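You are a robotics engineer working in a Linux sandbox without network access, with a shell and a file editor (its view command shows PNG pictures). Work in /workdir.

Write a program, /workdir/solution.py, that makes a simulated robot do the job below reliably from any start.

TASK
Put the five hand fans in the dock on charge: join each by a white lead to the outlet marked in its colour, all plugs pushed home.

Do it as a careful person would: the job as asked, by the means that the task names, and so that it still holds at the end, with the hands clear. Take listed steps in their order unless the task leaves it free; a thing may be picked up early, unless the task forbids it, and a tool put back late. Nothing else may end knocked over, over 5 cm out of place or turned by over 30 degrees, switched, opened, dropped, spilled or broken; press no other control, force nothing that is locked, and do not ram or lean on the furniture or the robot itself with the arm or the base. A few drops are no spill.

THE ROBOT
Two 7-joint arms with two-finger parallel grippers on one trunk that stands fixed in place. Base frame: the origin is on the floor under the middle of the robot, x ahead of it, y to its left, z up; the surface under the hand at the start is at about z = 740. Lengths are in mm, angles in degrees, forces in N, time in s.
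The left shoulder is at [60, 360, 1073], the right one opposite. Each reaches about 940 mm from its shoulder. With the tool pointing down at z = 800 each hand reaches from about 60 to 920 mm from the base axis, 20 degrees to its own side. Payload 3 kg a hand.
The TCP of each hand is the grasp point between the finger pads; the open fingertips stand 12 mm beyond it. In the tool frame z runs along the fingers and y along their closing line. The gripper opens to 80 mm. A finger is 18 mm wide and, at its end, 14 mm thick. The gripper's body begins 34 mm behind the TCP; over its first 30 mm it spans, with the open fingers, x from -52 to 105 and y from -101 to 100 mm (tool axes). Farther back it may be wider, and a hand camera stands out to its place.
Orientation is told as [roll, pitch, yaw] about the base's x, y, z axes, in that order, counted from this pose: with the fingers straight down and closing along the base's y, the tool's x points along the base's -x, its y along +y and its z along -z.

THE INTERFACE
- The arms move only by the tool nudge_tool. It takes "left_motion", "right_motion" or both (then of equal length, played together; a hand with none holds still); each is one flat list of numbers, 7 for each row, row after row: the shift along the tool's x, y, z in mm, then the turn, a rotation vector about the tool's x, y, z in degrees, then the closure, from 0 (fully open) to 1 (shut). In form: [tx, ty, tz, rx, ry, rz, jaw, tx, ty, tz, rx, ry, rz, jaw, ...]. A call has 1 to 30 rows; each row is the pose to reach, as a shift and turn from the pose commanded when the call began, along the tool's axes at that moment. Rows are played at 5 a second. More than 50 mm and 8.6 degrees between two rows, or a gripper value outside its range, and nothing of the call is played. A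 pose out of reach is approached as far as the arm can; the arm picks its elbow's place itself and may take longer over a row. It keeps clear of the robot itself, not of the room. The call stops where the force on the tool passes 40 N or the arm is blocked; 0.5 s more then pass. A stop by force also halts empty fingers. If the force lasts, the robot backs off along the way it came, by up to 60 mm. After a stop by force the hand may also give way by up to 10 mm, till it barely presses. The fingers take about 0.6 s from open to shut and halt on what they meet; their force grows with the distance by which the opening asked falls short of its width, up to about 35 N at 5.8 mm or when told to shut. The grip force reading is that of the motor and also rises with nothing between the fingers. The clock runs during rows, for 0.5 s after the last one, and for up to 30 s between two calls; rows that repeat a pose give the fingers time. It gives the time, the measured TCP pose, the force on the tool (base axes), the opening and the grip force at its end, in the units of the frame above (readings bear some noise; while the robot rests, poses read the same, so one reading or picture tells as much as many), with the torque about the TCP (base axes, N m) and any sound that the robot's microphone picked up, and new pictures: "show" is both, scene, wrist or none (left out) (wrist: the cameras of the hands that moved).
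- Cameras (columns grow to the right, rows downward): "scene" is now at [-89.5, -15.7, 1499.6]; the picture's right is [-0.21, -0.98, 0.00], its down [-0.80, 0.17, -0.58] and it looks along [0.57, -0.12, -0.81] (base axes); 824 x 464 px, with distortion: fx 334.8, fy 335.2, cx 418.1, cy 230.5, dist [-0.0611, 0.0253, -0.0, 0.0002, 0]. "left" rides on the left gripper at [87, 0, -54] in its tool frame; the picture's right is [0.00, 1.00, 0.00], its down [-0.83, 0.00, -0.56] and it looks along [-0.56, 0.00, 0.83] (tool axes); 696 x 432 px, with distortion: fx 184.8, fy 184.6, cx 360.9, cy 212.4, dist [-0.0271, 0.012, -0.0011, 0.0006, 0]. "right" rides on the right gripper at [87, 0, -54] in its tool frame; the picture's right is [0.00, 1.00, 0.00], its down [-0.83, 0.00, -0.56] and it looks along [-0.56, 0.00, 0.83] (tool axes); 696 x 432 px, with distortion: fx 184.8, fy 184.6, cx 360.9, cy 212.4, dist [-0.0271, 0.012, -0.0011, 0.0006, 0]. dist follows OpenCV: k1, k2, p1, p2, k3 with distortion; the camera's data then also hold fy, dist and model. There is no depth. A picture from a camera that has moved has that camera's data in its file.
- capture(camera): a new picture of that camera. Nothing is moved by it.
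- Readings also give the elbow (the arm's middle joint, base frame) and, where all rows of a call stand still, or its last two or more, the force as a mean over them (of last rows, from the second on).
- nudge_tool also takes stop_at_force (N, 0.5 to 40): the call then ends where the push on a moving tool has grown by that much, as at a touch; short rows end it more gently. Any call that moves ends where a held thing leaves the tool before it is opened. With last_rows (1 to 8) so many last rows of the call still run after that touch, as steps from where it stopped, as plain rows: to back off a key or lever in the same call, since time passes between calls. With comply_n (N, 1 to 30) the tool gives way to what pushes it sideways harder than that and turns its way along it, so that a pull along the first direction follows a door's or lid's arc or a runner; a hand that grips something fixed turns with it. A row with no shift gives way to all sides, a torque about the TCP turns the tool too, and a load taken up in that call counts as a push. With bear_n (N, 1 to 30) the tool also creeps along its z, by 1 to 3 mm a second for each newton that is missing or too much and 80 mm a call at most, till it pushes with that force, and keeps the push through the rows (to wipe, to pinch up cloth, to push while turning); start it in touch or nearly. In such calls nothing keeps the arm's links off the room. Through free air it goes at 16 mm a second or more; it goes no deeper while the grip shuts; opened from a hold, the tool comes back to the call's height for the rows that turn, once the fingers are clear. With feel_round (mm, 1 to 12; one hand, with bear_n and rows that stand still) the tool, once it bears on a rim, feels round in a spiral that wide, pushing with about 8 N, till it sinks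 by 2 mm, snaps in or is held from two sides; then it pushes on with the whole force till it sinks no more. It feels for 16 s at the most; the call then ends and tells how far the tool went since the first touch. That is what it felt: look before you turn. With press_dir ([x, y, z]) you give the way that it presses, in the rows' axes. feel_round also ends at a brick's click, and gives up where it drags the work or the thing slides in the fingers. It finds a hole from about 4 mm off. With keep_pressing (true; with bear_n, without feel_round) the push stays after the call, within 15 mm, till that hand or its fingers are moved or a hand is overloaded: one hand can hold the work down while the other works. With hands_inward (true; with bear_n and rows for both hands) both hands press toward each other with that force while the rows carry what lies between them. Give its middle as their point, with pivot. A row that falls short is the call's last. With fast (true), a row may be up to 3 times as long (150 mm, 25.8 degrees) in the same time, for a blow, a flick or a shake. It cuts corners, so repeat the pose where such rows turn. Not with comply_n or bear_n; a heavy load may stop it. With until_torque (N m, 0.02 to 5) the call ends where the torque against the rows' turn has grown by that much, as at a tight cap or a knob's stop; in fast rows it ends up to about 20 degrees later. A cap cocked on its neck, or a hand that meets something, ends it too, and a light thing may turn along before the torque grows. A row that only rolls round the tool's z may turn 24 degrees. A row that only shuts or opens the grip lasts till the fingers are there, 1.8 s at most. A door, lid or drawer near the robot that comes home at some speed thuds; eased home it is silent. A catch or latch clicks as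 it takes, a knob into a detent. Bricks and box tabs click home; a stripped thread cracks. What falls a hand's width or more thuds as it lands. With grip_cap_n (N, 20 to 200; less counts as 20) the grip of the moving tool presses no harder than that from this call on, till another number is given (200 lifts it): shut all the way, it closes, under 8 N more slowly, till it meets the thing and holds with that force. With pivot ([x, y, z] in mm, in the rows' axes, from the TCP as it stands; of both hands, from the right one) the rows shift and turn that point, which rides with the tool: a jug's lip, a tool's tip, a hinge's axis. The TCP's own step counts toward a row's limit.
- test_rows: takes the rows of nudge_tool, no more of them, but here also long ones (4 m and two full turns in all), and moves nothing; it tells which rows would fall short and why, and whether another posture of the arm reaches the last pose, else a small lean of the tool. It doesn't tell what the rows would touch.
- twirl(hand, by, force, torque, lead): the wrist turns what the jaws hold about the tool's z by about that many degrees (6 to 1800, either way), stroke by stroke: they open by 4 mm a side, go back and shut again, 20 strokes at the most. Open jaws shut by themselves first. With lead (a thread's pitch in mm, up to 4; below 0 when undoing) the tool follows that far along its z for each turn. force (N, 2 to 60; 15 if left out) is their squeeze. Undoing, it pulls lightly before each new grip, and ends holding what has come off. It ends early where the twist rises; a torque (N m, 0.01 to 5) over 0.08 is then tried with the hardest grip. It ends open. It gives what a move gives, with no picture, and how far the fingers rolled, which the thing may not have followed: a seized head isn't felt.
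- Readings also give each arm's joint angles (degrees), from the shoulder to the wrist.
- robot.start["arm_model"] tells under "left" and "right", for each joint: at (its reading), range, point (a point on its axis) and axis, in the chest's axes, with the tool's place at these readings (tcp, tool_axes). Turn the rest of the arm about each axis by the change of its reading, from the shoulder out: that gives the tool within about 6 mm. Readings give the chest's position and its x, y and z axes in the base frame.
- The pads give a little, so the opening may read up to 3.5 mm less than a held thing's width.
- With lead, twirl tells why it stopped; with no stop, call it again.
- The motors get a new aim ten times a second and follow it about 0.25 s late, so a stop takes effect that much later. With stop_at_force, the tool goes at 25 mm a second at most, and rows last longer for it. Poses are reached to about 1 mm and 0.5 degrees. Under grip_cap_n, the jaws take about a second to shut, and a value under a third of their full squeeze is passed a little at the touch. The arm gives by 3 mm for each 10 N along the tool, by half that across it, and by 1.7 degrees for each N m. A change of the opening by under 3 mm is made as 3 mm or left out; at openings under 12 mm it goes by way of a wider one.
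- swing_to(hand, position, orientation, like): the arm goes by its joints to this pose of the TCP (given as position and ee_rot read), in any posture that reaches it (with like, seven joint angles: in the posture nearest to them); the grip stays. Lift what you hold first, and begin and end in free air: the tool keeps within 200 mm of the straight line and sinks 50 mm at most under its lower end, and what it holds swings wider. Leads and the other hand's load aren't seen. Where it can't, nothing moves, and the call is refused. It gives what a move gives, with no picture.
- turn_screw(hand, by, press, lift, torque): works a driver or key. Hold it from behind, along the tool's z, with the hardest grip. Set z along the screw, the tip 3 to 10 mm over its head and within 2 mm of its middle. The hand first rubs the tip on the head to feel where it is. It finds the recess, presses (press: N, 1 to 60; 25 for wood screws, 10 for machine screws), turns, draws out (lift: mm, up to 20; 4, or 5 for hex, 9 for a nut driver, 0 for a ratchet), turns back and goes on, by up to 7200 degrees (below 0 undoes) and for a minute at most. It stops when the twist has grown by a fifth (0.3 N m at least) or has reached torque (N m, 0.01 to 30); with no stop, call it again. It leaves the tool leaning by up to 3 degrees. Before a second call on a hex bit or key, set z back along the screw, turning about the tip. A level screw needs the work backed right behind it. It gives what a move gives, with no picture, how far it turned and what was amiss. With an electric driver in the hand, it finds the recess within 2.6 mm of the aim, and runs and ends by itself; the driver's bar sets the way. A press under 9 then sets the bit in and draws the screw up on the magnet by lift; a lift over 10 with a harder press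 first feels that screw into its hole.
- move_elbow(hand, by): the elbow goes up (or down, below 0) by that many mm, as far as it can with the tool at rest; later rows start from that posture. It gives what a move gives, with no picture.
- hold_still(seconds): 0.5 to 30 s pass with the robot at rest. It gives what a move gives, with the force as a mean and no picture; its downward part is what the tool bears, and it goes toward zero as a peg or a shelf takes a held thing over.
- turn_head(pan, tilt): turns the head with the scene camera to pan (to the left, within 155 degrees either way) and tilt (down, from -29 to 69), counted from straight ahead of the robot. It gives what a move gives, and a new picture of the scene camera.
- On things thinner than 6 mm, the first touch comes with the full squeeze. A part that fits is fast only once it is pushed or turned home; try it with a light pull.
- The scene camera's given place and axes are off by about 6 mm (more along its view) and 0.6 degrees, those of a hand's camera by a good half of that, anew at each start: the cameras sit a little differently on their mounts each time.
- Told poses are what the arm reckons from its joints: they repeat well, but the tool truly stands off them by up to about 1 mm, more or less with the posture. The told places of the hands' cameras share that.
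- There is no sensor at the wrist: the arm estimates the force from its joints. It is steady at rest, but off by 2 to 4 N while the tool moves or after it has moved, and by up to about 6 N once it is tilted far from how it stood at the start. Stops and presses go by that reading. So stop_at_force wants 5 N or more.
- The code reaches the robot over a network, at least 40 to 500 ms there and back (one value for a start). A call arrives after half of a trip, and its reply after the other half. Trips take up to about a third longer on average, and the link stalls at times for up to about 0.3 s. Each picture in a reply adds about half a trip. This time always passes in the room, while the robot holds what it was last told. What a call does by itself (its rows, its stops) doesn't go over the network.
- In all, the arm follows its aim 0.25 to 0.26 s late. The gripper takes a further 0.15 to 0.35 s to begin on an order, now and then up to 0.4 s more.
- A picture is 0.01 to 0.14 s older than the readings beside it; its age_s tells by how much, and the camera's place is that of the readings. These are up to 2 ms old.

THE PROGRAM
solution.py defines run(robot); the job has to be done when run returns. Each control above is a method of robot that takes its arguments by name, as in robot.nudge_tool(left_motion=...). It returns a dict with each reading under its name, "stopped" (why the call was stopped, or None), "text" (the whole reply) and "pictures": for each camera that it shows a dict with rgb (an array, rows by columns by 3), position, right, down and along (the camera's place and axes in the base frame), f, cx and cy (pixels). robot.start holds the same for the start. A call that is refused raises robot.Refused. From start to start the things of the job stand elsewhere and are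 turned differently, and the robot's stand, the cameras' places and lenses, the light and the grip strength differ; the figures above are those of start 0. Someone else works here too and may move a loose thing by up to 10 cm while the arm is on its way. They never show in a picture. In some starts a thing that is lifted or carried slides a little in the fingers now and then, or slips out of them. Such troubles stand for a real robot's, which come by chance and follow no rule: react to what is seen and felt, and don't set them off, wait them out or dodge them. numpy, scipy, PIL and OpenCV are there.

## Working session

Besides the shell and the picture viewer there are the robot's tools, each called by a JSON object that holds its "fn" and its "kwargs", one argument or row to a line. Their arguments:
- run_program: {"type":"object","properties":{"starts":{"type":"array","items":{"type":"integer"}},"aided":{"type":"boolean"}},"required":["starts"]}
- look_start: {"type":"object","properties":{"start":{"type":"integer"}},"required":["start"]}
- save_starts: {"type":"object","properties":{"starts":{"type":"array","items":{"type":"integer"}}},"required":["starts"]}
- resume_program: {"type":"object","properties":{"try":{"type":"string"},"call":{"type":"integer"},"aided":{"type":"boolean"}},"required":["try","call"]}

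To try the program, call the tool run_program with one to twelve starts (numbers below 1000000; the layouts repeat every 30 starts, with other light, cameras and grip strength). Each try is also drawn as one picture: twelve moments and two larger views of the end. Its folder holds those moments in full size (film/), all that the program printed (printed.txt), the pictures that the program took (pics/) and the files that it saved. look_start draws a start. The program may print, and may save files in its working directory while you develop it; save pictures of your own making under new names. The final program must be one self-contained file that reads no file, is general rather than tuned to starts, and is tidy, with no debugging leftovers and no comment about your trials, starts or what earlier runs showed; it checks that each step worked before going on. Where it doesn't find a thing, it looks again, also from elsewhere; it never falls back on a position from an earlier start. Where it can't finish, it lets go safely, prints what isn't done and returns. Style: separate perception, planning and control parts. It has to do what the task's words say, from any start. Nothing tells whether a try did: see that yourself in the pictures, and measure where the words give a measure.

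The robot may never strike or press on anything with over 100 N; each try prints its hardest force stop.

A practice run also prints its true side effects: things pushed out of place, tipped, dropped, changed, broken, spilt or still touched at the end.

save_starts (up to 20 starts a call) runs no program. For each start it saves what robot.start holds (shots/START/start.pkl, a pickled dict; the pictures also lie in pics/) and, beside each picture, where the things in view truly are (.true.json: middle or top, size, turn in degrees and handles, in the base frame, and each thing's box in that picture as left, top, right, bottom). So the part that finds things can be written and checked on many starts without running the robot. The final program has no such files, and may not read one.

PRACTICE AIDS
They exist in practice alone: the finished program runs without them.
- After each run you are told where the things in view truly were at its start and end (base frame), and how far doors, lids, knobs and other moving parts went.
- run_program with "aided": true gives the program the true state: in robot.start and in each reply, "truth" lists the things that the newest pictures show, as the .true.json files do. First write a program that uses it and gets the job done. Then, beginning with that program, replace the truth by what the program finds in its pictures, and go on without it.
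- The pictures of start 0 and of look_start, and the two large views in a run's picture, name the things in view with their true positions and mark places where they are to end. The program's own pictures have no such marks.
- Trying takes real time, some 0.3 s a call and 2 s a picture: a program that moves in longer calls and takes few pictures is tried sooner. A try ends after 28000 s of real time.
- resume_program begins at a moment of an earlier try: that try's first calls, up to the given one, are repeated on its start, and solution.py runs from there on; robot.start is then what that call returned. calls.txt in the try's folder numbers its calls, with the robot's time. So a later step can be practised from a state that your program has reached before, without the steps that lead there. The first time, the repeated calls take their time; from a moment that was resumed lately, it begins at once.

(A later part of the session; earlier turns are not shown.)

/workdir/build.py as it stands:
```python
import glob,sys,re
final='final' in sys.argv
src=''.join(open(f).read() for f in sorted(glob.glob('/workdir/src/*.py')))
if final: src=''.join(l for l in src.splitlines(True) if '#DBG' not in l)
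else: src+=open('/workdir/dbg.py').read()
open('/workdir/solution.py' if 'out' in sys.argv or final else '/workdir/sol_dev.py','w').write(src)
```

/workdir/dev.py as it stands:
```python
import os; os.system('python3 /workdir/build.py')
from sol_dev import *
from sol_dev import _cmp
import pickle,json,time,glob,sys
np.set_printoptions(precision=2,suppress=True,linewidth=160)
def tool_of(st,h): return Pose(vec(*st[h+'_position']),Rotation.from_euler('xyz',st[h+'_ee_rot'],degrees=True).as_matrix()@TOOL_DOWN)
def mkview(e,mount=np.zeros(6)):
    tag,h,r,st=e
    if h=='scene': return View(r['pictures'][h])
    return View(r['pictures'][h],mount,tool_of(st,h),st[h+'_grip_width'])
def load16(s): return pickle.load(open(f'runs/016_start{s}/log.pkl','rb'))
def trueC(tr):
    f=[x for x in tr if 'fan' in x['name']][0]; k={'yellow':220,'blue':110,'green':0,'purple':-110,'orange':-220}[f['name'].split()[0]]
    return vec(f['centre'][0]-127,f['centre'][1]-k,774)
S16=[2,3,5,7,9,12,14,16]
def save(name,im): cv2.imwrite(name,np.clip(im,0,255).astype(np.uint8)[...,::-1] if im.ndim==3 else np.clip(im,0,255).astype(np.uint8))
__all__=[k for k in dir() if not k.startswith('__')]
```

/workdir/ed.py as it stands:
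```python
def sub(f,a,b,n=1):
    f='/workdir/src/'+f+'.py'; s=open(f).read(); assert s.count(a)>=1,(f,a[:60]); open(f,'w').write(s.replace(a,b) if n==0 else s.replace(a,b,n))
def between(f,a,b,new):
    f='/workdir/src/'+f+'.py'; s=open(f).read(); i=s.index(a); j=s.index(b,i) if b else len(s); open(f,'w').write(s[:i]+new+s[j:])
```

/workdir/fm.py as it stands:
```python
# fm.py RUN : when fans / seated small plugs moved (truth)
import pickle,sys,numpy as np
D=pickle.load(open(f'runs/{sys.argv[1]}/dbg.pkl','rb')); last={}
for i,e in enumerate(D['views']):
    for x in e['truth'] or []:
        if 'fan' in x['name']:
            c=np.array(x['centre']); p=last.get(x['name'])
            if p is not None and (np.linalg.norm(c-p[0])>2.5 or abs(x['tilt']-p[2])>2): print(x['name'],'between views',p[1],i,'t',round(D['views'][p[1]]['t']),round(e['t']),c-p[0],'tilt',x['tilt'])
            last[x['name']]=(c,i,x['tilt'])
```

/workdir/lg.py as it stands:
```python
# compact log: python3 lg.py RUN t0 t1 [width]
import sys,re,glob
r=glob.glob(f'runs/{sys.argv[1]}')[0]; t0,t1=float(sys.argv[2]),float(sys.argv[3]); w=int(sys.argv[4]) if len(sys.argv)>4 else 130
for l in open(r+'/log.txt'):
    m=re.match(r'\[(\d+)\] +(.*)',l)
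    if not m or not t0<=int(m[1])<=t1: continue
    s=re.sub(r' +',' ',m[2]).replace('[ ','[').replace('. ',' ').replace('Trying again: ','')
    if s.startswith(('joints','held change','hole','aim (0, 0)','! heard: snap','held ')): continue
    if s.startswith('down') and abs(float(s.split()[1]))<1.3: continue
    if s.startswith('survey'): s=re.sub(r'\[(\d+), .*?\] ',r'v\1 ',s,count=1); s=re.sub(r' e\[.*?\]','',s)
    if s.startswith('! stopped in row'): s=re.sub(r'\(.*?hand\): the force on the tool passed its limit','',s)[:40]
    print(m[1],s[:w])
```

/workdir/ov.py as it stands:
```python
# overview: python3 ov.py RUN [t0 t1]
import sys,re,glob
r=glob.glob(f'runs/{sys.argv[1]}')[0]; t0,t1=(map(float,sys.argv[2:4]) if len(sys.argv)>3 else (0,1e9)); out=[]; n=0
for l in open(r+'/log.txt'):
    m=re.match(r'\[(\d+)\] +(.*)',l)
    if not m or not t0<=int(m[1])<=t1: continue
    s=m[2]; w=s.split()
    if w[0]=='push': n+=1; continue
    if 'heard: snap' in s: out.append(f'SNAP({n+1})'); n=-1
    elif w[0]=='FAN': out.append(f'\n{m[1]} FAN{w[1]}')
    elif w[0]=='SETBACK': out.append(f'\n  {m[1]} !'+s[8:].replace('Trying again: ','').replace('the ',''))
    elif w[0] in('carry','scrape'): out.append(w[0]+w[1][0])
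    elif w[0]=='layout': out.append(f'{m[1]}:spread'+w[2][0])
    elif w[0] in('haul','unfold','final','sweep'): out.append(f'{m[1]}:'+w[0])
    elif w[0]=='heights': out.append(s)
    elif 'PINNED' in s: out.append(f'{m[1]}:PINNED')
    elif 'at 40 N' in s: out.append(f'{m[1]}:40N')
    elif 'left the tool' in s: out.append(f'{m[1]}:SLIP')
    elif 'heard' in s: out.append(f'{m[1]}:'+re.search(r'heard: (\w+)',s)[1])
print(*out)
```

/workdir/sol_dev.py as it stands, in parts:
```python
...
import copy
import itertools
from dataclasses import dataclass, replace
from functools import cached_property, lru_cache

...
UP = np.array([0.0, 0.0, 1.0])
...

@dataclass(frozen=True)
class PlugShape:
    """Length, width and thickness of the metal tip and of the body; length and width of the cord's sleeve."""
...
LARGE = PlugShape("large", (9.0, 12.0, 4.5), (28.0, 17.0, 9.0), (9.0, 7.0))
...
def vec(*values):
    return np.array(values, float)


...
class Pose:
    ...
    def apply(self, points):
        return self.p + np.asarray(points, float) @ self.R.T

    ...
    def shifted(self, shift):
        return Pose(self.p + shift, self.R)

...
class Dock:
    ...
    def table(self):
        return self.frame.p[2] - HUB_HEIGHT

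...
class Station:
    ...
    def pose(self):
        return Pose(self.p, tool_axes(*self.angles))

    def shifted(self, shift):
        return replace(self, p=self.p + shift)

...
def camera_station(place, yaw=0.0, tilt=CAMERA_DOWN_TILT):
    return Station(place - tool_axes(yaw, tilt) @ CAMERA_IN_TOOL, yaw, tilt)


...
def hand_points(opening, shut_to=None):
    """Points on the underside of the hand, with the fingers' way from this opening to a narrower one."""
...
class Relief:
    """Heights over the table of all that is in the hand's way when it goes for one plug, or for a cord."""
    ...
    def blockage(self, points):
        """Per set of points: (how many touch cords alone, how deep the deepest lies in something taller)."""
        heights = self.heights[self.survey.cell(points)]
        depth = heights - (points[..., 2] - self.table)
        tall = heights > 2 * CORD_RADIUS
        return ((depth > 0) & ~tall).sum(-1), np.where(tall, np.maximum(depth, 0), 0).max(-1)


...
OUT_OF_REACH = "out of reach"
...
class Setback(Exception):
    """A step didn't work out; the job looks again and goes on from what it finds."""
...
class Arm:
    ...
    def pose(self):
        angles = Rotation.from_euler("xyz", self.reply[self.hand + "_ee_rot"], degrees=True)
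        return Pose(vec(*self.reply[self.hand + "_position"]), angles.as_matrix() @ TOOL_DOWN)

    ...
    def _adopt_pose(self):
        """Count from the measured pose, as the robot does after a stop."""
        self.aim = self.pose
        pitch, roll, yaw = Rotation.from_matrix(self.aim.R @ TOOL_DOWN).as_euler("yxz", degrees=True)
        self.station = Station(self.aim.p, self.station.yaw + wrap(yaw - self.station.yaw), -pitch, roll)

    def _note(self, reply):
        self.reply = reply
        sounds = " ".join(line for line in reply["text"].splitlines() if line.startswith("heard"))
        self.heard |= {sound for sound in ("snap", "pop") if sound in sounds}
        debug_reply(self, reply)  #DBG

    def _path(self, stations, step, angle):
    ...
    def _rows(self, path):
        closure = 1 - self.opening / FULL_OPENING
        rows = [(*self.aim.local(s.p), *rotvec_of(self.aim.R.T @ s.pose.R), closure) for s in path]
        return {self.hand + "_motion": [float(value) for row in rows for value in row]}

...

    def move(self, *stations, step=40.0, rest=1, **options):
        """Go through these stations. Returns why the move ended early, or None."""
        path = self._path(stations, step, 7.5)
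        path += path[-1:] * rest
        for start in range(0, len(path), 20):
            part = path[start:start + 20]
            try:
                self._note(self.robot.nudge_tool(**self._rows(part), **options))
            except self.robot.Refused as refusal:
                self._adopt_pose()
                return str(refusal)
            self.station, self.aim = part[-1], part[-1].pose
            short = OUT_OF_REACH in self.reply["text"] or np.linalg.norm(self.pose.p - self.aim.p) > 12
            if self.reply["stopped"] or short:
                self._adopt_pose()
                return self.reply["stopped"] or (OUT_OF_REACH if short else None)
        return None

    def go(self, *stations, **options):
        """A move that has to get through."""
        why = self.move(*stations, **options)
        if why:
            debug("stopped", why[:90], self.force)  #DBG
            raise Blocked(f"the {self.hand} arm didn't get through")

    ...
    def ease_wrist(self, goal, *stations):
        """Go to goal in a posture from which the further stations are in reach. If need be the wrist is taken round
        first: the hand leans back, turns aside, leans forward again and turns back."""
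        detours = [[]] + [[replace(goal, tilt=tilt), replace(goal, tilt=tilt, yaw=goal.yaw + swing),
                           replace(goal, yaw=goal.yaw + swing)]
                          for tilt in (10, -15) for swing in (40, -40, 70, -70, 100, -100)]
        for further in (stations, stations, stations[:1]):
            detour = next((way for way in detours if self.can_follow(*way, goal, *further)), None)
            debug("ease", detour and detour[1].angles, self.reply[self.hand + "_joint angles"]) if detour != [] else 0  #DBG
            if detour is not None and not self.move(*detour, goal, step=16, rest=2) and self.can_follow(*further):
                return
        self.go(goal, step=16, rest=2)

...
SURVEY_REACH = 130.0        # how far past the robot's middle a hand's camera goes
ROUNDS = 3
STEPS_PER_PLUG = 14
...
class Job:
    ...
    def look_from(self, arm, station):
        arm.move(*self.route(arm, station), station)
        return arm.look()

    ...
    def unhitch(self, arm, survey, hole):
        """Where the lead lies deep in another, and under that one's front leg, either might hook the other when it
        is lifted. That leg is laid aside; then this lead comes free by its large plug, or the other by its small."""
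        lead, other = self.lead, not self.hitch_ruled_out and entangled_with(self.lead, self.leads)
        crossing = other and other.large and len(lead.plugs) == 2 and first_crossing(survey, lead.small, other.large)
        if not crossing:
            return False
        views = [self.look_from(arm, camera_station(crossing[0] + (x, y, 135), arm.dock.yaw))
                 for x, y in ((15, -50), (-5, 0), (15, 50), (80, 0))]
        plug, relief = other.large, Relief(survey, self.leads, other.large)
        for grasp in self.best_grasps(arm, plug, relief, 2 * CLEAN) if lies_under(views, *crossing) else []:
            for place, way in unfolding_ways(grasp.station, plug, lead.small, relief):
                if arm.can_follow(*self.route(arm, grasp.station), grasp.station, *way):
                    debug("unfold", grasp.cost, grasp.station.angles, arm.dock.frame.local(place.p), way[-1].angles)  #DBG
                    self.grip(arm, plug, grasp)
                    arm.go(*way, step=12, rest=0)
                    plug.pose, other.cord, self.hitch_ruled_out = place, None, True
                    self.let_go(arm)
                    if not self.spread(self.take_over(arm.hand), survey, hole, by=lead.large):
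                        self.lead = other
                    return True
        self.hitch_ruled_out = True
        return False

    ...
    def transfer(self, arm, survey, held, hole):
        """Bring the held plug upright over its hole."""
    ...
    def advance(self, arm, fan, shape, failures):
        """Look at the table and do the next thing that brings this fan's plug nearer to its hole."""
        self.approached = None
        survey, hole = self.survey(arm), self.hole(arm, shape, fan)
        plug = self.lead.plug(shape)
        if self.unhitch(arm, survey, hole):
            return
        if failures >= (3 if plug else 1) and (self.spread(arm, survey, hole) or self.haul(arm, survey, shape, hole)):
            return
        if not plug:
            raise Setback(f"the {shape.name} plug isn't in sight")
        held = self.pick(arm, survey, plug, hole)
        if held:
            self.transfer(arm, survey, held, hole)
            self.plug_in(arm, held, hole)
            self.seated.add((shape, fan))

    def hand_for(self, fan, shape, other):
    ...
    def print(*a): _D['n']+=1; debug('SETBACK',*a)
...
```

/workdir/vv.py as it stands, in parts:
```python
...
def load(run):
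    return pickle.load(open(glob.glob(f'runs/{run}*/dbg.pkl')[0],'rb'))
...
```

```bash
cd /workdir; python3 - <<'E'
from ed import *
sub('a_base','import itertools\n','import itertools\nimport re\n')
between('g_ctl','    def move(self','    def go(self','''    def _just_missed(self):
        """The row, if any, of which the last call fell short by little for its height over the table."""
        miss = re.search(r"row (\\d+): [^)]*\\)?; short by ([\\d.]+) mm and ([\\d.]+) degrees", self.reply["text"])
        room = min(30.0, 0.4 * (self.pose.p[2] - self.dock.table - 15)) if self.dock else 0.0
        return int(miss[1]) if miss and float(miss[2]) < room and float(miss[3]) < 10 else None

    def move(self, *stations, step=40.0, rest=1, **options):
        """Go through these stations, cutting corners that are just out of reach. Returns why the move ended early,
        or None."""
        path = self._path(stations, step, 7.5)
        path += path[-1:] * rest
        while path:
            part = path[:20]
            try:
                self._note(self.robot.nudge_tool(**self._rows(part), **options))
            except self.robot.Refused as refusal:
                self._adopt_pose()
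                return str(refusal)
            self.station, self.aim = part[-1], part[-1].pose
            short = OUT_OF_REACH in self.reply["text"] or np.linalg.norm(self.pose.p - self.aim.p) > 12
            if not (self.reply["stopped"] or short):
                path = path[20:]
                continue
            row = self._just_missed()
            self.station = part[row - 1] if row else self.station
            self._adopt_pose()
            if self.reply["stopped"] or not row or path[row - 1] is path[-1]:
                return self.reply["stopped"] or OUT_OF_REACH
            path = self._path(path[row:], max(step, 45.0), 8.0)
        return None

''')
sub('g_ctl','''        detours = [[]] + [[replace(goal, tilt=tilt), replace(goal, tilt=tilt, yaw=goal.yaw + swing),
                           replace(goal, yaw=goal.yaw + swing)]
                          for tilt in (10, -15) for swing in (40, -40, 70, -70, 100, -100)]
''','''        cord_side = np.copysign(1, self.taken_at.yaw - goal.yaw)
        detours = [[]] + [[replace(goal, tilt=tilt), replace(goal, tilt=tilt, yaw=goal.yaw + swing),
                           replace(goal, yaw=goal.yaw + swing)]
                          for tilt in (10, -15) for swing in cord_side * vec(40, 70, -40, -70, 100, -100)]
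''')
sub('h_job','''        views = [self.look_from(arm, camera_station(crossing[0] + (x, y, 135), arm.dock.yaw))
                 for x, y in ((15, -50), (-5, 0), (15, 50), (80, 0))]
        plug, relief = other.large, Relief(survey, self.leads, other.large)
''','''        plug, relief = other.large, Relief(survey, self.leads, other.large)
        stations = [camera_station(crossing[0] + (x, y, 140), arm.dock.yaw, -10)
                    for x, y in ((20, -55), (-25, 0), (20, 55), (75, 0))]
        views = [self.look_from(arm, clear_of(relief, station)) for station in stations]
''')
sub('f_plan','''@dataclass
class Grasp:''','''def clear_of(relief, station, margin=15.0):
    """This station, raised if need be till the hand has room over what stands on the table."""
    depth = relief.blockage(station.shifted(-margin * UP).pose.apply(hand_points(30.0)))[1]
    return station.shifted(depth * UP)


@dataclass
class Grasp:''')
sub('h_job','''            self.transfer(arm, survey, held, hole)
''','''            self.transfer(arm, survey, held, hole)
            if shape is LARGE and "pop" in arm.heard:
                raise Setback("a plug has come out")
''')
sub('h_job','ROUNDS = 3','ROUNDS = 4')
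E
python3 - <<'E'
import re
for t in ["right hand out of reach, approached as far as the arm can: row 3 (row 3: joint 4 at its end (1 is at the shoulder); short by 10.0 mm and 0.0 degrees)","row 17 (row 17: the arm is stretched; short by 20.0 mm and 1.0 degrees)"]:
    print(re.search(r"row (\d+): [^)]*\)?; short by ([\d.]+) mm and ([\d.]+) degrees",t).groups(), re.search(r"row (\d+): .*?short by ([\d.]+) mm and ([\d.]+) degrees",t).groups())
E
grep -h "out of reach" runs/05[0-5]*/log.txt | grep -v "^\[[0-9]*\] stopped" | grep -v "row [0-9]* (row" | head -5; grep -n "without\|def sees" src/b_view.py; sed -n 1,82p src/b_view.py
```

```text
('3', '10.0', '0.0') ('3', '10.0', '0.0')
('17', '20.0', '1.0') ('17', '20.0', '1.0')
[519] -372.2 out of reach [-0.8 -1.  -0.1] [-0.9, 0.9, -0.1] 16.2
37:    def without(self, boxes):
66:    def sees(self, points):


# ============================================================================
# Perception: pictures
# ============================================================================

class View:
    """A picture with its camera's pose (axes right, down, along) and the state of the hand that took it."""

    def __init__(self, picture, mount=np.zeros(6), tool=None, opening=None):
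        self.rgb = picture["rgb"].astype(np.float32)
        self.whiteness = cv2.GaussianBlur(np.log(self.rgb.min(2) + 30), (0, 0), 0.5)
        u, _, vt = np.linalg.svd(np.column_stack([picture["right"], picture["down"], picture["along"]]))
        self.told = Pose(np.array(picture["position"], float), u @ vt)
        self.camera = self.told.nudged(mount)
        self.focal = vec(picture["f"], picture.get("fy", picture["f"]))
        self.centre = vec(picture["cx"], picture["cy"])
        self.dist = np.array(picture.get("dist", np.zeros(5)), float)
        self.tool, self.opening = tool, opening
        self.clear = np.ones(self.rgb.shape[:2], np.float32)
        self.clear[[0, 1, -2, -1]] = self.clear[:, [0, 1, -2, -1]] = 0
        if tool is not None:
            self._mask_hand()

    @cached_property
    def white_level(self):
        return np.percentile(self.whiteness[self.clear > 0], 99.5)

    def _mask_hand(self):
        hidden = np.zeros(self.clear.shape, np.uint8)
        for hull in finger_hulls(self.opening):
            cv2.fillConvexPoly(hidden, cv2.convexHull(self.project(self.tool.apply(hull)).astype(np.int32)), 1)
        rim = self.project(self.tool.apply([(24, y, -34) for y in np.linspace(-102, 102, 15)]))
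        hidden[int(rim[:, 1].min()):] = 1
        self.clear[cv2.dilate(hidden, np.ones((9, 9), np.uint8)) > 0] = 0

    def without(self, boxes):
        """This view with what these boxes (each as its eight corners) cover marked as hidden."""
        view = copy.copy(self)
        view.clear = self.clear.copy()
        for corners in boxes:
            rim = (corners[:, None, None] + (corners - corners[:, None])[:, :, None]
                   * np.linspace(0, 1, 12)[:, None]).reshape(-1, 3)
            rim = rim[self.camera.local(rim)[:, 2] > 0.25 * np.linalg.norm(rim - self.camera.p, axis=1)]
            if len(rim) > 2:
                cv2.fillConvexPoly(view.clear, cv2.convexHull(self.project(rim).astype(np.int32)), 0)
        return view

    def project(self, points, camera=None):
        local = (camera or self.camera).local(points)
        depth = np.maximum(local[..., 2], 1e-3)
        x, y = np.clip(local[..., 0] / depth, -3, 3), np.clip(local[..., 1] / depth, -3, 3)
        k1, k2, p1, p2, k3 = self.dist
        r2 = x * x + y * y
        k = 1 + r2 * (k1 + r2 * (k2 + r2 * k3))
        return self.centre + self.focal * np.stack([x * k + 2 * p1 * x * y + p2 * (r2 + 2 * x * x),
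                                                    y * k + 2 * p2 * x * y + p1 * (r2 + 2 * y * y)], -1)

    def sample(self, points, image=None, smooth=cv2.INTER_LINEAR):
        """The picture's (or another image's) values where these points appear."""
        pixels = self.project(points).astype(np.float32)
        grid = pixels if pixels.ndim == 3 else pixels.reshape(1, -1, 2)
        values = cv2.remap(self.rgb if image is None else image, grid, None, smooth)
        return values if pixels.ndim == 3 else values[0]

    def sees(self, points):
        return self.sample(points, self.clear) > 0.99


def plane_grid(frame, xs, ys, z=0.0):
    """Points of a frame's plane z, as an image with x along the rows and y along the columns."""
    x, y = np.meshgrid(xs, ys, indexing="ij")
    return frame.apply(np.stack([x, y, np.full(x.shape, z)], -1))


def peak(score):
    """Place of a map's maximum, to a fraction of a cell, or None if it lies on the border."""
    i, j = np.unravel_index(np.argmax(score), score.shape)
    if not (0 < i < score.shape[0] - 1 and 0 < j < score.shape[1] - 1):
        return None
    shift = lambda a, b, c: 0.5 * (a - c) / min(a - 2 * b + c, -1e-9)
    return vec(i + shift(*score[i - 1:i + 2, j]), j + shift(*score[i, j - 1:j + 2]))
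```

```bash
cd /workdir; python3 - <<'E'
from ed import *
between('g_ctl','    def _just_missed','    def go(self','''    def _just_missed(self):
        """The row, if any, of which the last call fell short by little for its height over the table."""
        miss = re.search(r"row (\\d+): .*?short by ([\\d.]+) mm and ([\\d.]+) degrees", self.reply["text"])
        room = min(30.0, 0.4 * (self.pose.p[2] - self.dock.table - 15)) if self.dock else 0.0
        return int(miss[1]) if miss and float(miss[2]) < room and float(miss[3]) < 10 else None

    def move(self, *stations, step=40.0, rest=1, **options):
        """Go through these stations, cutting corners that are just out of reach. Returns why the move ended early,
        or None."""
        path, misses = self._path(stations, step, 7.5), 0
        path += path[-1:] * rest
        while path:
            part = path[:20]
            try:
                self._note(self.robot.nudge_tool(**self._rows(part), **options))
            except self.robot.Refused as refusal:
                self._adopt_pose()
                return str(refusal)
            self.station, self.aim = part[-1], part[-1].pose
            short = OUT_OF_REACH in self.reply["text"] or np.linalg.norm(self.pose.p - self.aim.p) > 12
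            if not (short or self.reply["stopped"]):
                path = path[20:]
                continue
            row, misses = self._just_missed(), misses + 1
            self._adopt_pose()
            if self.reply["stopped"] or not row or misses > 10 or np.linalg.norm(part[row - 1].p - path[-1].p) < 1:
                return self.reply["stopped"] or OUT_OF_REACH
            path = self._path(path[row:], 45.0, 8.0)
        return None

''')
sub('h_job','''        stations = [camera_station(crossing[0] + (x, y, 140), arm.dock.yaw, -10)
                    for x, y in ((20, -55), (-25, 0), (20, 55), (75, 0))]
''','''        stations = [camera_station(crossing[0] + (x, y, 140), arm.dock.yaw, 0)
                    for x, y in ((-40, -55), (0, 0), (-40, 55), (-90, 0))]
''')
E
grep -h "out of reach" runs/055_start56/log.txt | head; python3 ov.py 055_start56; python3 ov.py 055_start57
```

```text
[333]    ! left hand out of reach, approached as far as the arm can: row 11 (row 11: the arm would meet the robot's body; short by 9.0 mm and 3.0 degrees)
[333] stopped out of reach [ 0.3 -1.  -0.3]
[403]    ! left hand out of reach, approached as far as the arm can: row 4 (row 4: joint 4, 7 at its end (1 is at the shoulder); short by 12.0 mm and 5.0 degrees
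[403] stopped out of reach [ 0.3 -0.2 -0.6]
[582]    ! left hand out of reach, approached as far as the arm can: row 8 (row 8: joint 4 at its end (1 is at the shoulder); short by 20.0 mm and 0.0 degrees)
[582] stopped out of reach [ 1.6 -0.4 -0.5]
[583]    ! left hand out of reach, approached as far as the arm can: row 1 (row 1: joint 4 at its end (1 is at the shoulder); short by 18.0 mm and 0.0 degrees)
[715]    ! left hand out of reach, approached as far as the arm can: row 7 (row 7: joint 4 at its end (1 is at the shoulder); short by 21.0 mm and 1.0 degrees)
[715] stopped out of reach [ 0.8 -0.2 -0.1]
[716]    ! left hand out of reach, approached as far as the arm can: row 1 (row 1: joint 4 at its end (1 is at the shoulder); short by 18.0 mm and 0.0 degrees)

74 FAN2 carrys SNAP(2) carryl SNAP(2) 
278 FAN1 heights 1.94 5.2 313:unfold 
  333 !left arm didn't get through. 385:40N heights 2.33 5.5 385:unfold 
  403 !left arm didn't get through. 455:40N heights 2.16 5.9 SNAP(2) scrapel carryl 
  582 !left arm didn't get through. scrapel scrapel carryl 
  715 !left arm didn't get through. 865:sweep 
  888 !large plug didn't go into its hole. carryl SNAP(21) 
989 FAN3 SNAP(2) carryl SNAP(3) 
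1141 FAN0 1173:haul 1218:haul 1260:thud carrys SNAP(2) 1359:haul SNAP(2) 
1466 FAN4 carrys 1530:spreadl carrys carrys 1683:spreadl carrys carrys 
  1811 !right arm didn't get through. 1829:spreads carrys 
  1912 !right arm didn't get through. carrys 
  1943 !right arm didn't get through. 1964:spreads carrys carrys SNAP(2) scrapel scrapel scrapel 2311:haul SNAP(2) 2418:final

74 FAN2 carrys SNAP(2) 
  188 !large plug can't be got at. carryl SNAP(2) 
304 FAN1 SNAP(2) carryl SNAP(4) 
473 FAN3 491:spreadl carrys SNAP(2) carryl SNAP(2) 
712 FAN0 SNAP(2) carryl SNAP(2) 
901 FAN4 
  934 !small plug can't be got at. 967:spreadl SNAP(1) carryl SNAP(3) 1176:final
```

```bash
cd /workdir; python3 build.py out && python3 -c "import solution" && rm -f log.txt
```

```text
(no output)
```

{"fn": "run_program", "kwargs": {
  "starts": [86,60,45],
  "aided": true
}}

```text
start 86: the program ran to its end; ended at 2951 s after 1846 calls; force stops 3, the hardest at 40 N; side effects: none; picture: runs/056_start86/film.png
truly, at the start (base frame, mm): white lead middle [380.0, 321.0, 745.0]; large plug middle [377.0, 209.0, 744.0], turned -178.0 degrees; small plug middle [415.0, 217.0, 744.0], turned -174.0 degrees; white lead middle [351.0, 312.0, 743.0]; large plug middle [290.0, 220.0, 744.0], turned 160.0 degrees; small plug middle [325.0, 203.0, 744.0], turned 157.0 degrees; white lead middle [261.0, -14.0, 742.0]; large plug middle [294.0, 92.0, 744.0], turned -27.0 degrees; small plug middle [328.0, 75.0, 744.0], turned -27.0 degrees; white lead middle [429.0, -277.0, 742.0]; large plug middle [385.0, -178.0, 744.0], turned 20.0 degrees; small plug middle [420.0, -165.0, 744.0], turned 20.0 degrees; white lead middle [336.0, -281.0, 742.0]; large plug middle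 [299.0, -176.0, 744.0], turned 10.0 degrees; small plug middle [336.0, -169.0, 744.0], turned 10.0 degrees; orange hand fan middle [547.0, -180.0, 769.0], turned -90.0 degrees
truly, at the end (base frame, mm): white lead middle [375.0, 199.0, 797.0]; large plug middle [419.0, 130.0, 789.0], turned -90.0 degrees; small plug middle [239.0, 251.0, 720.0], turned -104.0 degrees; white lead middle [446.0, 162.0, 827.0]; large plug middle [418.0, 87.0, 789.0], turned -91.0 degrees; small plug middle [536.0, 154.0, 799.0], turned 88.0 degrees; white lead middle [542.0, 154.0, 793.0]; large plug middle [432.0, 104.0, 780.0], turned 90.0 degrees; small plug middle [537.0, 259.0, 794.0], turned -90.0 degrees; white lead middle [466.0, -119.0, 808.0]; large plug middle [420.0, -5.0, 788.0], turned 90.0 degrees; small plug middle [536.0, -180.0, 794.0], turned 88.0 degrees; white lead middle [493.0, -107.0, 799.0]; large plug middle [420.0, -50.0, 788.0], turned 90.0 degrees; small plug middle [537.0, -70.0, 794.0], turned 91.0 degrees; yellow hand fan middle [547.0, 259.0, 769.0], turned -90.0 degrees
seated 8 setbacks 19

start 60: the program ran to its end; ended at 1464 s after 724 calls; force stops 0; side effects: none; picture: runs/056_start60/film.png
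truly, at the start (base frame, mm): white lead middle [469.0, 285.0, 742.0]; large plug middle [478.0, 170.0, 744.0], turned -170.0 degrees; small plug middle [513.0, 188.0, 744.0], turned -169.0 degrees; white lead middle [438.0, 308.0, 743.0]; large plug middle [400.0, 208.0, 744.0], turned 175.0 degrees; small plug middle [419.0, 199.0, 744.0], turned 161.0 degrees; white lead middle [362.0, -39.0, 742.0]; large plug middle [400.0, 65.0, 744.0], turned -30.0 degrees; small plug middle [433.0, 46.0, 744.0], turned -30.0 degrees; white lead middle [491.0, -382.0, 743.0]; large plug middle [516.0, -265.0, 744.0], turned -15.0 degrees; small plug middle [532.0, -293.0, 744.0], turned -8.0 degrees; white lead middle [433.0, -429.0, 745.0]; large plug middle [390.0, -329.0, 744.0], turned 22.0 degrees; small plug middle [328.0, -411.0, 730.0], turned 122.0 degrees; orange hand fan middle [647.0, -280.0, 769.0], turned -90.0 degrees
truly, at the end (base frame, mm): white lead middle [567.0, 105.0, 809.0]; large plug middle [520.0, -15.0, 788.0], turned 90.0 degrees; small plug middle [637.0, 161.0, 794.0], turned 91.0 degrees; white lead middle [589.0, 87.0, 796.0]; large plug middle [520.0, 30.0, 788.0], turned 90.0 degrees; small plug middle [637.0, 49.0, 794.0], turned 91.0 degrees; white lead middle [589.0, -106.0, 805.0]; large plug middle [520.0, -60.0, 788.0], turned 89.0 degrees; small plug middle [637.0, -59.0, 794.0], turned 90.0 degrees; white lead middle [597.0, -199.0, 798.0]; large plug middle [521.0, -105.0, 788.0], turned 90.0 degrees; small plug middle [638.0, -279.0, 794.0], turned -89.0 degrees; white lead middle [596.0, -107.0, 825.0]; large plug middle [520.0, -150.0, 788.0], turned -91.0 degrees; small plug middle [638.0, -170.0, 794.0], turned 90.0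 degrees
seated 10 setbacks 0

start 45: the program ran to its end; ended at 1447 s after 841 calls; force stops 0; side effects: none; picture: runs/056_start45/film.png
truly, at the start (base frame, mm): white lead middle [486.0, 404.0, 744.0]; large plug middle [487.0, 293.0, 745.0], turned -170.0 degrees; small plug middle [524.0, 300.0, 744.0], turned -171.0 degrees; white lead middle [467.0, 347.0, 743.0]; large plug middle [391.0, 266.0, 744.0], turned 149.0 degrees; small plug middle [424.0, 246.0, 744.0], turned 147.0 degrees; white lead middle [458.0, -2.0, 750.0]; large plug middle [414.0, 30.0, 744.0], turned 29.0 degrees; small plug middle [448.0, 48.0, 744.0], turned 28.0 degrees; white lead middle [512.0, -218.0, 742.0]; large plug middle [490.0, -109.0, 744.0], turned 2.0 degrees; small plug middle [528.0, -108.0, 744.0], turned 2.0 degrees; white lead middle [407.0, -182.0, 742.0]; large plug middle [411.0, -71.0, 744.0], turned -12.0 degrees; small plug middle [448.0, -79.0, 744.0], turned -12.0 degrees; orange hand fan middle [647.0, -130.0, 769.0], turned -90.0 degrees
truly, at the end (base frame, mm): white lead middle [598.0, 236.0, 827.0]; large plug middle [520.0, 135.0, 788.0], turned -90.0 degrees; small plug middle [637.0, 310.0, 794.0], turned -89.0 degrees; white lead middle [588.0, 158.0, 796.0]; large plug middle [521.0, 180.0, 788.0], turned -90.0 degrees; small plug middle [638.0, 199.0, 794.0], turned 90.0 degrees; white lead middle [592.0, 48.0, 828.0]; large plug middle [521.0, 90.0, 788.0], turned -89.0 degrees; small plug middle [637.0, 90.0, 794.0], turned 88.0 degrees; white lead middle [608.0, -45.0, 817.0]; large plug middle [520.0, 45.0, 788.0], turned -90.0 degrees; small plug middle [638.0, -130.0, 794.0], turned 89.0 degrees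; white lead middle [588.0, -57.0, 799.0]; large plug middle [520.0, 0.0, 788.0], turned 91.0 degrees; small plug middle [637.0, -20.0, 794.0], turned 89.0 degrees
seated 10 setbacks 2
```

```bash
cd /workdir; for s in 86 60 45; do python3 ov.py 056_start$s; python3 fm.py 056_start$s; done
```

```text
79 FAN2 carrys 
  296 !small plug didn't go into its hole. 
  348 !fingers didn't shut cleanly on small plug. carrys 425:spreadl carrys 556:40N 
  562 !small plug didn't go into its hole. 584:spreadl 605:SLIP 605:SLIP 
  605 !right arm didn't get through. 627:spreadl 692:spreadl 
  790 !fingers didn't shut cleanly on small plug. 811:haul carrys 
  915 !fingers didn't shut cleanly on small plug. 
  961 !fingers didn't shut cleanly on small plug. carrys 
  1024 !fingers didn't shut cleanly on small plug. 
1027 FAN1 heights 2.48 10.0 1070:unfold 
  1098 !left arm didn't get through. heights 3.04 5.2 SNAP(22) 1226:haul SNAP(5) 
1368 FAN3 SNAP(5) carryl carryl SNAP(2) 
1599 FAN0 carrys SNAP(2) 1703:haul 1771:haul 1824:haul carrys 
  2003 !large plug didn't go into its hole. carryl 
  2052 !left arm didn't get through. carryl 2146:haul 2170:40N SNAP(12) 
2277 FAN4 carrys SNAP(3) 2394:haul SNAP(2) 2503:final 
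2535 FAN2 carrys carrys 
  2637 !fingers didn't shut cleanly on small plug. 
  2674 !fingers didn't shut cleanly on small plug. 
  2713 !fingers didn't shut cleanly on small plug. 2735:spreads 2760:SLIP 2760:SLIP 
  2760 !left arm didn't get through. 
  2780 !no lead is in sight. 
  2808 !no lead is in sight. 2831:final 
2864 FAN2 2889:final 
2921 FAN2 2946:final 
  2951 !Not done: small plug for fan 3 from left isn't home. 
  2951 !Not done: large plug for fan 3 from left isn't home.
purple hand fan between views 163 164 t 1431 1463 [1. 1. 3.] tilt 2
purple hand fan between views 167 174 t 1476 1529 [-2. -1. -3.] tilt 0
blue hand fan between views 326 329 t 2746 2773 [-1.  4.  5.] tilt 4

87 FAN2 carrys carrys SNAP(3) carryl SNAP(2) 
373 FAN1 heights 5.94 2.53 418:haul SNAP(3) carryl carryl SNAP(3) 
707 FAN3 730:spreadl SNAP(2) carryl SNAP(2) 
952 FAN0 SNAP(1) carryl carryl SNAP(2) 
1199 FAN4 1220:PINNED 1220:spreadl SNAP(3) SNAP(2) 1459:final

73 FAN2 carrys SNAP(2) 
  196 !large plug isn't in sight. 248:haul 
  261 !fingers missed cord. 304:haul carryl carryl carryl carryl carryl SNAP(2) 
650 FAN1 heights 2.36 5.1 686:unfold 714:spreadl SNAP(3) carryl SNAP(5) 
914 FAN3 SNAP(2) carryl SNAP(2) 
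1068 FAN0 carrys SNAP(2) SNAP(2) 
1218 FAN4 1237:spreadl SNAP(2) carryl SNAP(2) 1440:final
```

```bash
cd /workdir; python3 lg.py 056_start86 75 440 150
```

```text
79 survey 0 v5 10 plugs; 
79 FAN 2 -170.0
110 survey 1 v18 10 plugs; 
110 leads [-83,-208 -120,-215 d16c] *[-91,34 -125,51 d7c] [-95,162 -130,178 d10c] [0,-203 -35,-217 d25c] [-5,175 -42,167 d23c]
110 leaning False 0.01 -0.01 0.48
110 carry small 0.0 [327.9 75.3 753 ] [62.5 0 0 ] [275.8 145.6 743.5] -90.0
124 close 23 s[327 74 744.] h63 r0 p-0 s0.90 e[0.8 -0.2 0 ] tilt90
131 grip 12.1
137 no regrasp False
156 survey 2 v24 10 plugs; 
156 leads [-83,-208 -120,-215 d17c] *[-145,105 -126,55 d18c] [-95,162 -130,178 d11c] [-5,175 -42,167 d18c] [0,-203 -35,-218 d26c]
156 leaning True 0.0 -0.06 0.49
169 close 29 s[275 146 744.] h90 r0 p-0 s0.92 e[-0.5 0.2 1 ] tilt86
176 grip 12.3
176 transfer 0 4 [-130 -0.2 -34 ]
184 scene 0 [-130 18 412.] [-138 -87 47.] 9
186 scene 1 [-131 39 412.] [-135 -33 41.] 3
188 scene 2 [-130 39 341.] [-136 -25 -11.] 5
191 scene 3 [-35 23 251.] [-120 -29 -21.] 71
201 aim (0, 0, 0)
206 push [-0.4 0.3 -0.7] [-1.5 0.6 0.5] False 12.3
207 aim (1.5, 0, 0)
211 push [0.1 -0.1 0 ] [-3 -0.5 -0.6] False 12.3
212 aim (-1.5, 0, 0)
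217 push [0.4 0.7 -0.4] [-1.1 -0.6 -1.1] False 12.3
218 aim (3.0, 0, 3)
222 push [0.2 -0.2 -0.3] [-1.2 0.9 0.1] False 12.3
224 aim (-3.0, 0, -3)
228 push [-0.2 0.2 -0.3] [-0.5 -0.1 -0.2] False 12.3
229 aim (0, 1.3, 0)
233 push [0.1 0.5 -0.2] [-1.7 -1 0.3] False 12.3
234 aim (0, -1.3, 0)
239 push [-0.4 0.6 -0.6] [-1.9 -0.3 0.4] False 12.3
240 aim (4.5, 0, 3)
244 push [-0.3 -0.8 -0.3] [-1.7 0.1 -0.6] False 12.3
246 aim (-1.5, 0, -9)
250 push [-0.4 0.1 -0.1] [-1.1 0.7 0.1] False 12.3
251 aim (1.5, 1.3, 0)
256 push [-0.6 -0 -0.4] [-2.4 0.5 0.4] False 12.3
257 aim (1.5, -1.3, 0)
261 push [-0.5 -0 -0.4] [-0.7 0.7 -1 ] False 12.3
262 aim (-1.5, 1.3, -2)
267 push [-0.5 0.4 -0.2] [-1.6 0.6 -0.5] False 12.3
268 aim (-1.5, -1.3, -2)
272 push [0 0.4 -0 ] [-1.1 0.7 -0.4] False 12.3
274 aim (6.0, 0, 3)
278 push [0.3 0.6 -0.3] [-1.2 0 -1.5] False 12.3
279 aim (-4.5, 0, -7)
284 push [-0.1 0.9 -0.4] [-0.9 0.1 0.5] False 12.3
285 aim (7.5, 0, 3)
289 push [-0.2 0.5 -0.3] [-1.6 0.2 -0.3] False 12.3
290 aim (-6.0, 0, -11)
295 push [-0.3 -0.5 -0.2] [-0.6 -0.8 0.3] False 12.3
296 after 31
296 SETBACK the small plug didn't go into its hole.
328 survey 3 v32 10 plugs; l[300 13 747.] h-176 r2 p-14 s0.80 tilt74
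328 leads [-95,162 -130,178 d10c] [-83,-208 -120,-216 d20c] [-5,176 -42,168 d18c] [0,-203 -35,-216 d63c] *[-145,106 -119,-27 d106]
328 leaning True 0.0 -0.02 0.51
341 close 37 s[275 146 744.] h98 r0 p-0 s0.76 e[-1.2 -0.3 3 ] tilt90
348 grip 6.8
348 SETBACK the fingers didn't shut cleanly on the small plug.
370 survey 4 v38 10 plugs; l[300 13 747.] h-176 r2 p-15 s0.75 tilt74 / s[278 146 747.] h93 r90 p0 s0.75 tilt90
370 leads [-83,-208 -120,-215 d19c] [-95,162 -129,178 d8c] [-5,175 -42,167 d19c] [0,-204 -35,-217 d41c] *[-141,105 -119,-27 d93]
370 leaning False 89.98 0.01 0.51
370 carry small 0.0 [278.2 146.5 754.2] [-87 0 0.] [275.7 70.6 743.5] -90.0
386 close 44 s[278 146 747.] h93 r90 p0 s0.75 e[-0.5 0.2 -0.3] tilt90
392 grip 6.6
397 down 3.62 [-0.6 -0.7 1.5]
402 caged 45 s[273 78 744.] h120 r0 p-0 s0.52 e[-0.5 -0.4 3 ] tilt90
425 survey 5 v46 10 plugs; l[295 10 747.] h-177 r0 p-16 s0.76 tilt74 / s[274 79 747.] h118 r90 p0 s0.66 tilt90
425 leads [-83,-208 -120,-215 d16c] [-95,162 -130,178 d8c] [-5,176 -42,168 d19c] [0,-204 -35,-217 d28c] *[-145,38 -124,-30 d100]
425 leaning False 89.95 0.01 0.51
425 layout right large 0.0 [3.5 0 0 ] [-90.1 0 0 ] [[-102.0, -315.0, -30.0], [-102.0, 70.0, -30.0]]
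438 close 52 l[295 10 747.] h-176 r0 p-16 s0.88 e[-1.1 0.1 0.5] tilt74
```

```bash
cd /workdir; grep -n "^\[\(19[0-9]\|20[0-9]\)\]" runs/056_start86/log.txt | cut -c1-200; grep "dock " runs/056_start86/log.txt; python3 - <<'E'
from vv import *
D=load('056_start86')
for i in (30,31):
    v=D['views'][i]; print(v['tool'][0],[ (x['name'],x['centre'],x.get('tilt'),x.get('yaw')) for x in v['truth'] if 'small' in x['name'] or 'green' in x['name']])
print(D['surveys'][1]['dock'])
E
python3 vv.py 056_start86 2 2.6 220,90,500,330 30 31
```

```text
24:[191] scene 3 [-35.  23. 251.] [-120.  -29.  -21.] 71
25:[198] held 30 s[537.  40. 871.] h90 r90 p-89 s0.65 e[-0.3  0.3  0.7] tilt5
26:[198] held change [-0.6 -0.2 -0. ] [ 0.   0.1 -0.6] 12.3
27:[198] hole 0.25
28:[201] aim (0, 0, 0)
29:[206] push [-0.4  0.3 -0.7] [-1.5  0.6  0.5] False 12.3
30:[207] aim (1.5, 0, 0)
[29] dock left [ -0.3  -0.3 -11.7  -0.4  -0.1  -0.3] [421.2  39.6 774.4] 0.01 [np.int64(1), np.int64(0), np.int64(2), np.int64(4), np.int64(3)]
[66] dock right [ 2.9  1.  -1.4 -0.4  0.1 -0.1] [419.7  40.4 773.8] -0.07 [np.int64(1), np.int64(0), np.int64(2), np.int64(4), np.int64(3)]
[525.7  40.1 877.3] [('small plug', [415.0, 217.0, 744.0], 90, -174.0), ('small plug', [325.0, 203.0, 744.0], 90, 157.0), ('small plug', [536.0, 40.0, 871.0], 5, 89.0), ('small plug', [420.0, -165.0, 744.0], 90, 20.0), ('small plug', [336.0, -169.0, 744.0], 90, 10.0), ('green hand fan', [547.0, 40.0, 769.0], 0, -90.0)]
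[525.8  39.5 812.1] [('small plug', [415.0, 217.0, 744.0], 90, -174.0), ('small plug', [325.0, 203.0, 744.0], 90, 157.0), ('small plug', [534.0, 39.0, 804.0], 12, 90.0), ('small plug', [420.0, -165.0, 744.0], 90, 20.0), ('small plug', [336.0, -169.0, 744.0], 90, 10.0), ('green hand fan', [547.0, 40.0, 769.0], 0, -90.0)]
(array([419.66,  40.39, 773.78]), array([[ 1.,  0.,  0.],
       [-0.,  1.,  0.],
       [ 0.,  0.,  1.]]), array([[419.77, 130.39, 774.08],
       [419.72,  85.39, 774.08],
       [419.66,  40.39, 774.08],
       [419.61,  -4.61, 774.08],
       [419.56, -49.61, 774.08]]), array([[ 536.74,  260.09,  780.19],
       [ 536.81,  150.17,  780.07],
       [ 536.66,   40.12,  779.82],
       [ 536.12,  -69.71,  780.08],
       [ 536.21, -179.69,  779.96]]), [np.int64(1), np.int64(0), np.int64(2), np.int64(4), np.int64(3)])
```

View /workdir/v/m.png

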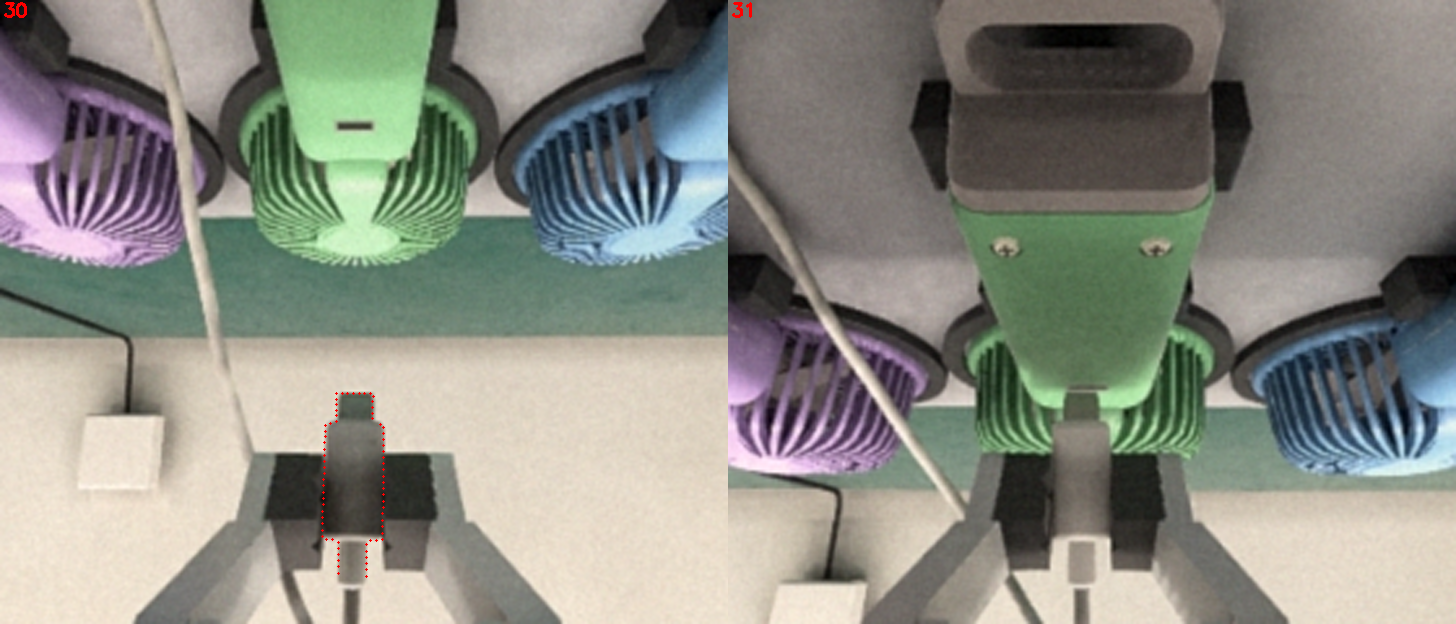

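```bash
cd /workdir; python3 lg.py 056_start86 500 565 130 | grep -v "^[0-9]* leads"; echo; python3 lg.py 056_start86 1098 1205 130 | grep -v "leads\|scene"; grep -n "^\[\(5[3-6][0-9]\|11[0-9][0-9]\)\] \(held\|hole\)" runs/056_start86/log.txt; cat st1.py | head -40
```

```text
500 close 59 s[344 -253 747.] h-105 r2 p-19 s0.81 e[1.4 0.3 4.2] tilt63
507 grip 12.3
510 down 6.37 [-0.8 0.4 2.7]
515 caged 60 s[274 -271 744.] h-104 r0 p-0 s0.63 e[1.8 0.4 5 ] tilt63
521 grip 12.3
521 transfer 0 4 [-130 -0.2 -34 ]
529 scene 4 [-105 -162 413.] [-120 -217 -30.] 90
533 scene 5 [-130 -41 412.] [-131 -30 61.] 22
535 scene 6 [-130 -40 342.] [-135 -16 -9.] 20
537 scene 7 [-36 -24 251.] [-118 -1 -28.] 83
547 aim (0, 0, 0)
552 push [0.6 0.6 -1.6] [-1.3 0 0 ] False 12.3
556 ! stopped in row 16  at 40 N (the readin
556 push [-2.7 2.6 -13.4] [-0.4 -0.1 -1.8] False 12.5
562 after 62
562 SETBACK the small plug didn't go into its hole.

1098 ! left hand out of reach, approached as far as the arm can: row 1 (row 1: joint 7 at its end (1 is at the shoulder); short by 5.0 
1098 stopped out of reach [-0.9 -1.7 0.3]
1098 SETBACK the left arm didn't get through.
1127 survey 16 v131 13 plugs; l[290 219 751.] h-100 r0 p-8 s0.65 tilt75 / s[394 400 748.] h-34 r36 p1 s0.60 tilt90 / s[356 -264 747.] h
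1127 overlaps [0, 0, 3219]
1153 heights 3.04 5.2
1153 leaning True 0.01 -0.01 0.5
1158 close 140 s[326 202 745.] h-114 r0 p-0 s0.83 e[1 -0.2 -0.6] tilt90
1165 grip 12.1
1165 transfer 0 4 [-130 153.1 -34 ]
1190 aim (0, 0, 0)
1195 push [-0.5 -0.4 0.3] [-3.1 0.8 0.8] False 12.1
1196 aim (1.5, 0, 0)
1201 push [-0.3 0.4 -2.6] [-3.9 0.7 -2.9] False 12.1
1204 push [0.1 -0.1 -6.2] [-4.6 0 -0.7] True 12.1
104:[544] held 61 s[536.  41. 866.] h80 r80 p-89 s0.70 e[-0.3  0.1  5.8] tilt25
105:[544] held change [ 4.  -0.1 -0. ] [ 0.   0.1 -1.1] 12.3
106:[544] hole 1.0
217:[1187] held 141 s[539. 151. 871.] h-94 r86 p-89 s0.59 e[ 0.9 -0.5  0.7] tilt0
218:[1187] held change [-0.   0.3 -0. ] [-0.   0.1  0.6] 12.1
219:[1187] hole -0.75
import re,glob,sys
for r in sorted(sum([glob.glob(f'runs/{a}_start*') for a in sys.argv[1:]],[])):
    L=open(r+'/log.txt').read().splitlines(); out=[]
    for i,l in enumerate(L):
        m=re.match(r'\[(\d+)\] held \d+ (.).*?(e\[.*\] tilt\d+|FALSE)',l)
        if not m: continue
        pre=next((re.search(r'tilt(\d+)',x) for x in L[i::-1][1:40] if re.match(r'\[\d+\] (caged|close)',x)),None)
        n=0;res='?'
        for x in L[i+1:]:
            if ' push ' in x: n+=1
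            if ' after ' in x: res='ok' if any('True' in y for y in L[i:L.index(x)]) else 'FAIL'; break
            if 'SETBACK' in x: res='sb'; break
        t=re.search(r'tilt(\d+)',m[3]); 
        out.append(f"{m[2]}{90-int(pre[1]) if pre else '?'}>{t[1] if t else '?'}:{n}{'' if res=='ok' else res}")
    print(r[5:],' '.join(out))
```

```bash
cd /workdir; grep "survey" runs/056_start86/log.txt | cut -c1-22 | tr '\n' ' '; cat d9.py; python3 d9.py 056_start86 -330,200 2 3 5 6 7 9 10 11
```

```text
[79] survey 0 [5, 6, 7 [110] survey 1 [18, 19 [156] survey 2 [24, 25 [328] survey 3 [32, 33 [370] survey 4 [38, 39 [425] survey 5 [46, 47 [487] survey 6 [53, 54 [584] survey 7 [63, 64 [627] survey 8 [70, 71 [692] survey 9 [77, 78 [769] survey 10 [84, 8 [811] survey 11 [91, 9 [874] survey 12 [98, 9 [936] survey 13 [106,  [982] survey 14 [113,  [1046] survey 15 [121, [1127] survey 16 [131, [1226] survey 17 [143, [1288] survey 18 [149, [1389] survey 19 [157, [1481] survey 20 [165, [1534] survey 21 [172, [1617] survey 22 [181, [1703] survey 23 [191, [1771] survey 24 [197, [1824] survey 25 [203, [1880] survey 26 [209, [1934] survey 27 [215, [2024] survey 28 [223, [2086] survey 29 [229, [2146] survey 30 [237, [2211] survey 31 [244, [2294] survey 32 [253, [2394] survey 33 [263, [2448] survey 34 [269, [2535] survey 35 [282, [2557] survey 36 [292, [2603] survey 37 [299, [2655] survey 38 [307, [2694] survey 39 [313, [2735] survey 40 [320, [2780] survey 41 [327, [2808] survey 42 [333, [2864] survey 43 [344, [2921] survey 44 [359, # d9.py RUN k1 k2.. : rectified survey pictures side by side
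from vv import *
D=load(sys.argv[1]); ims=[]
y0,y1=(float(a) for a in sys.argv[2].split(','))
for k in map(int,sys.argv[3:]):
    e=D['surveys'][k]; d=e['dock']; dock=Dock(Pose(d[0],d[1]),d[2],d[3],d[4]); vs=[view_of(D,i) for i in e['views']]
    g=plane_grid(dock.frame,np.arange(170,-200,-1.),np.arange(y1,y0,-1.),-31); im=np.zeros(g.shape,np.float32); best=np.full(g.shape[:2],np.inf)
    for v in vs:
        r=v.camera.p-g; c=np.where(v.sees(g),(r**2).sum(2)/r[...,2],np.inf); b=c<best; best[b]=c[b]; im[b]=v.sample(g)[b]
    im=im.astype(np.uint8); cv2.putText(im,f"{k} t{e['t']:.0f}",(3,16),0,.6,(255,0,0),2); ims.append(im)
c=max(1,int(1300/(y1-y0))); c=min(c,len(ims)); ims+=[ims[0]*0]*(-len(ims)%c); save('v/m.png',np.vstack([np.hstack(ims[i:i+c]) for i in range(0,len(ims),c)]))
```

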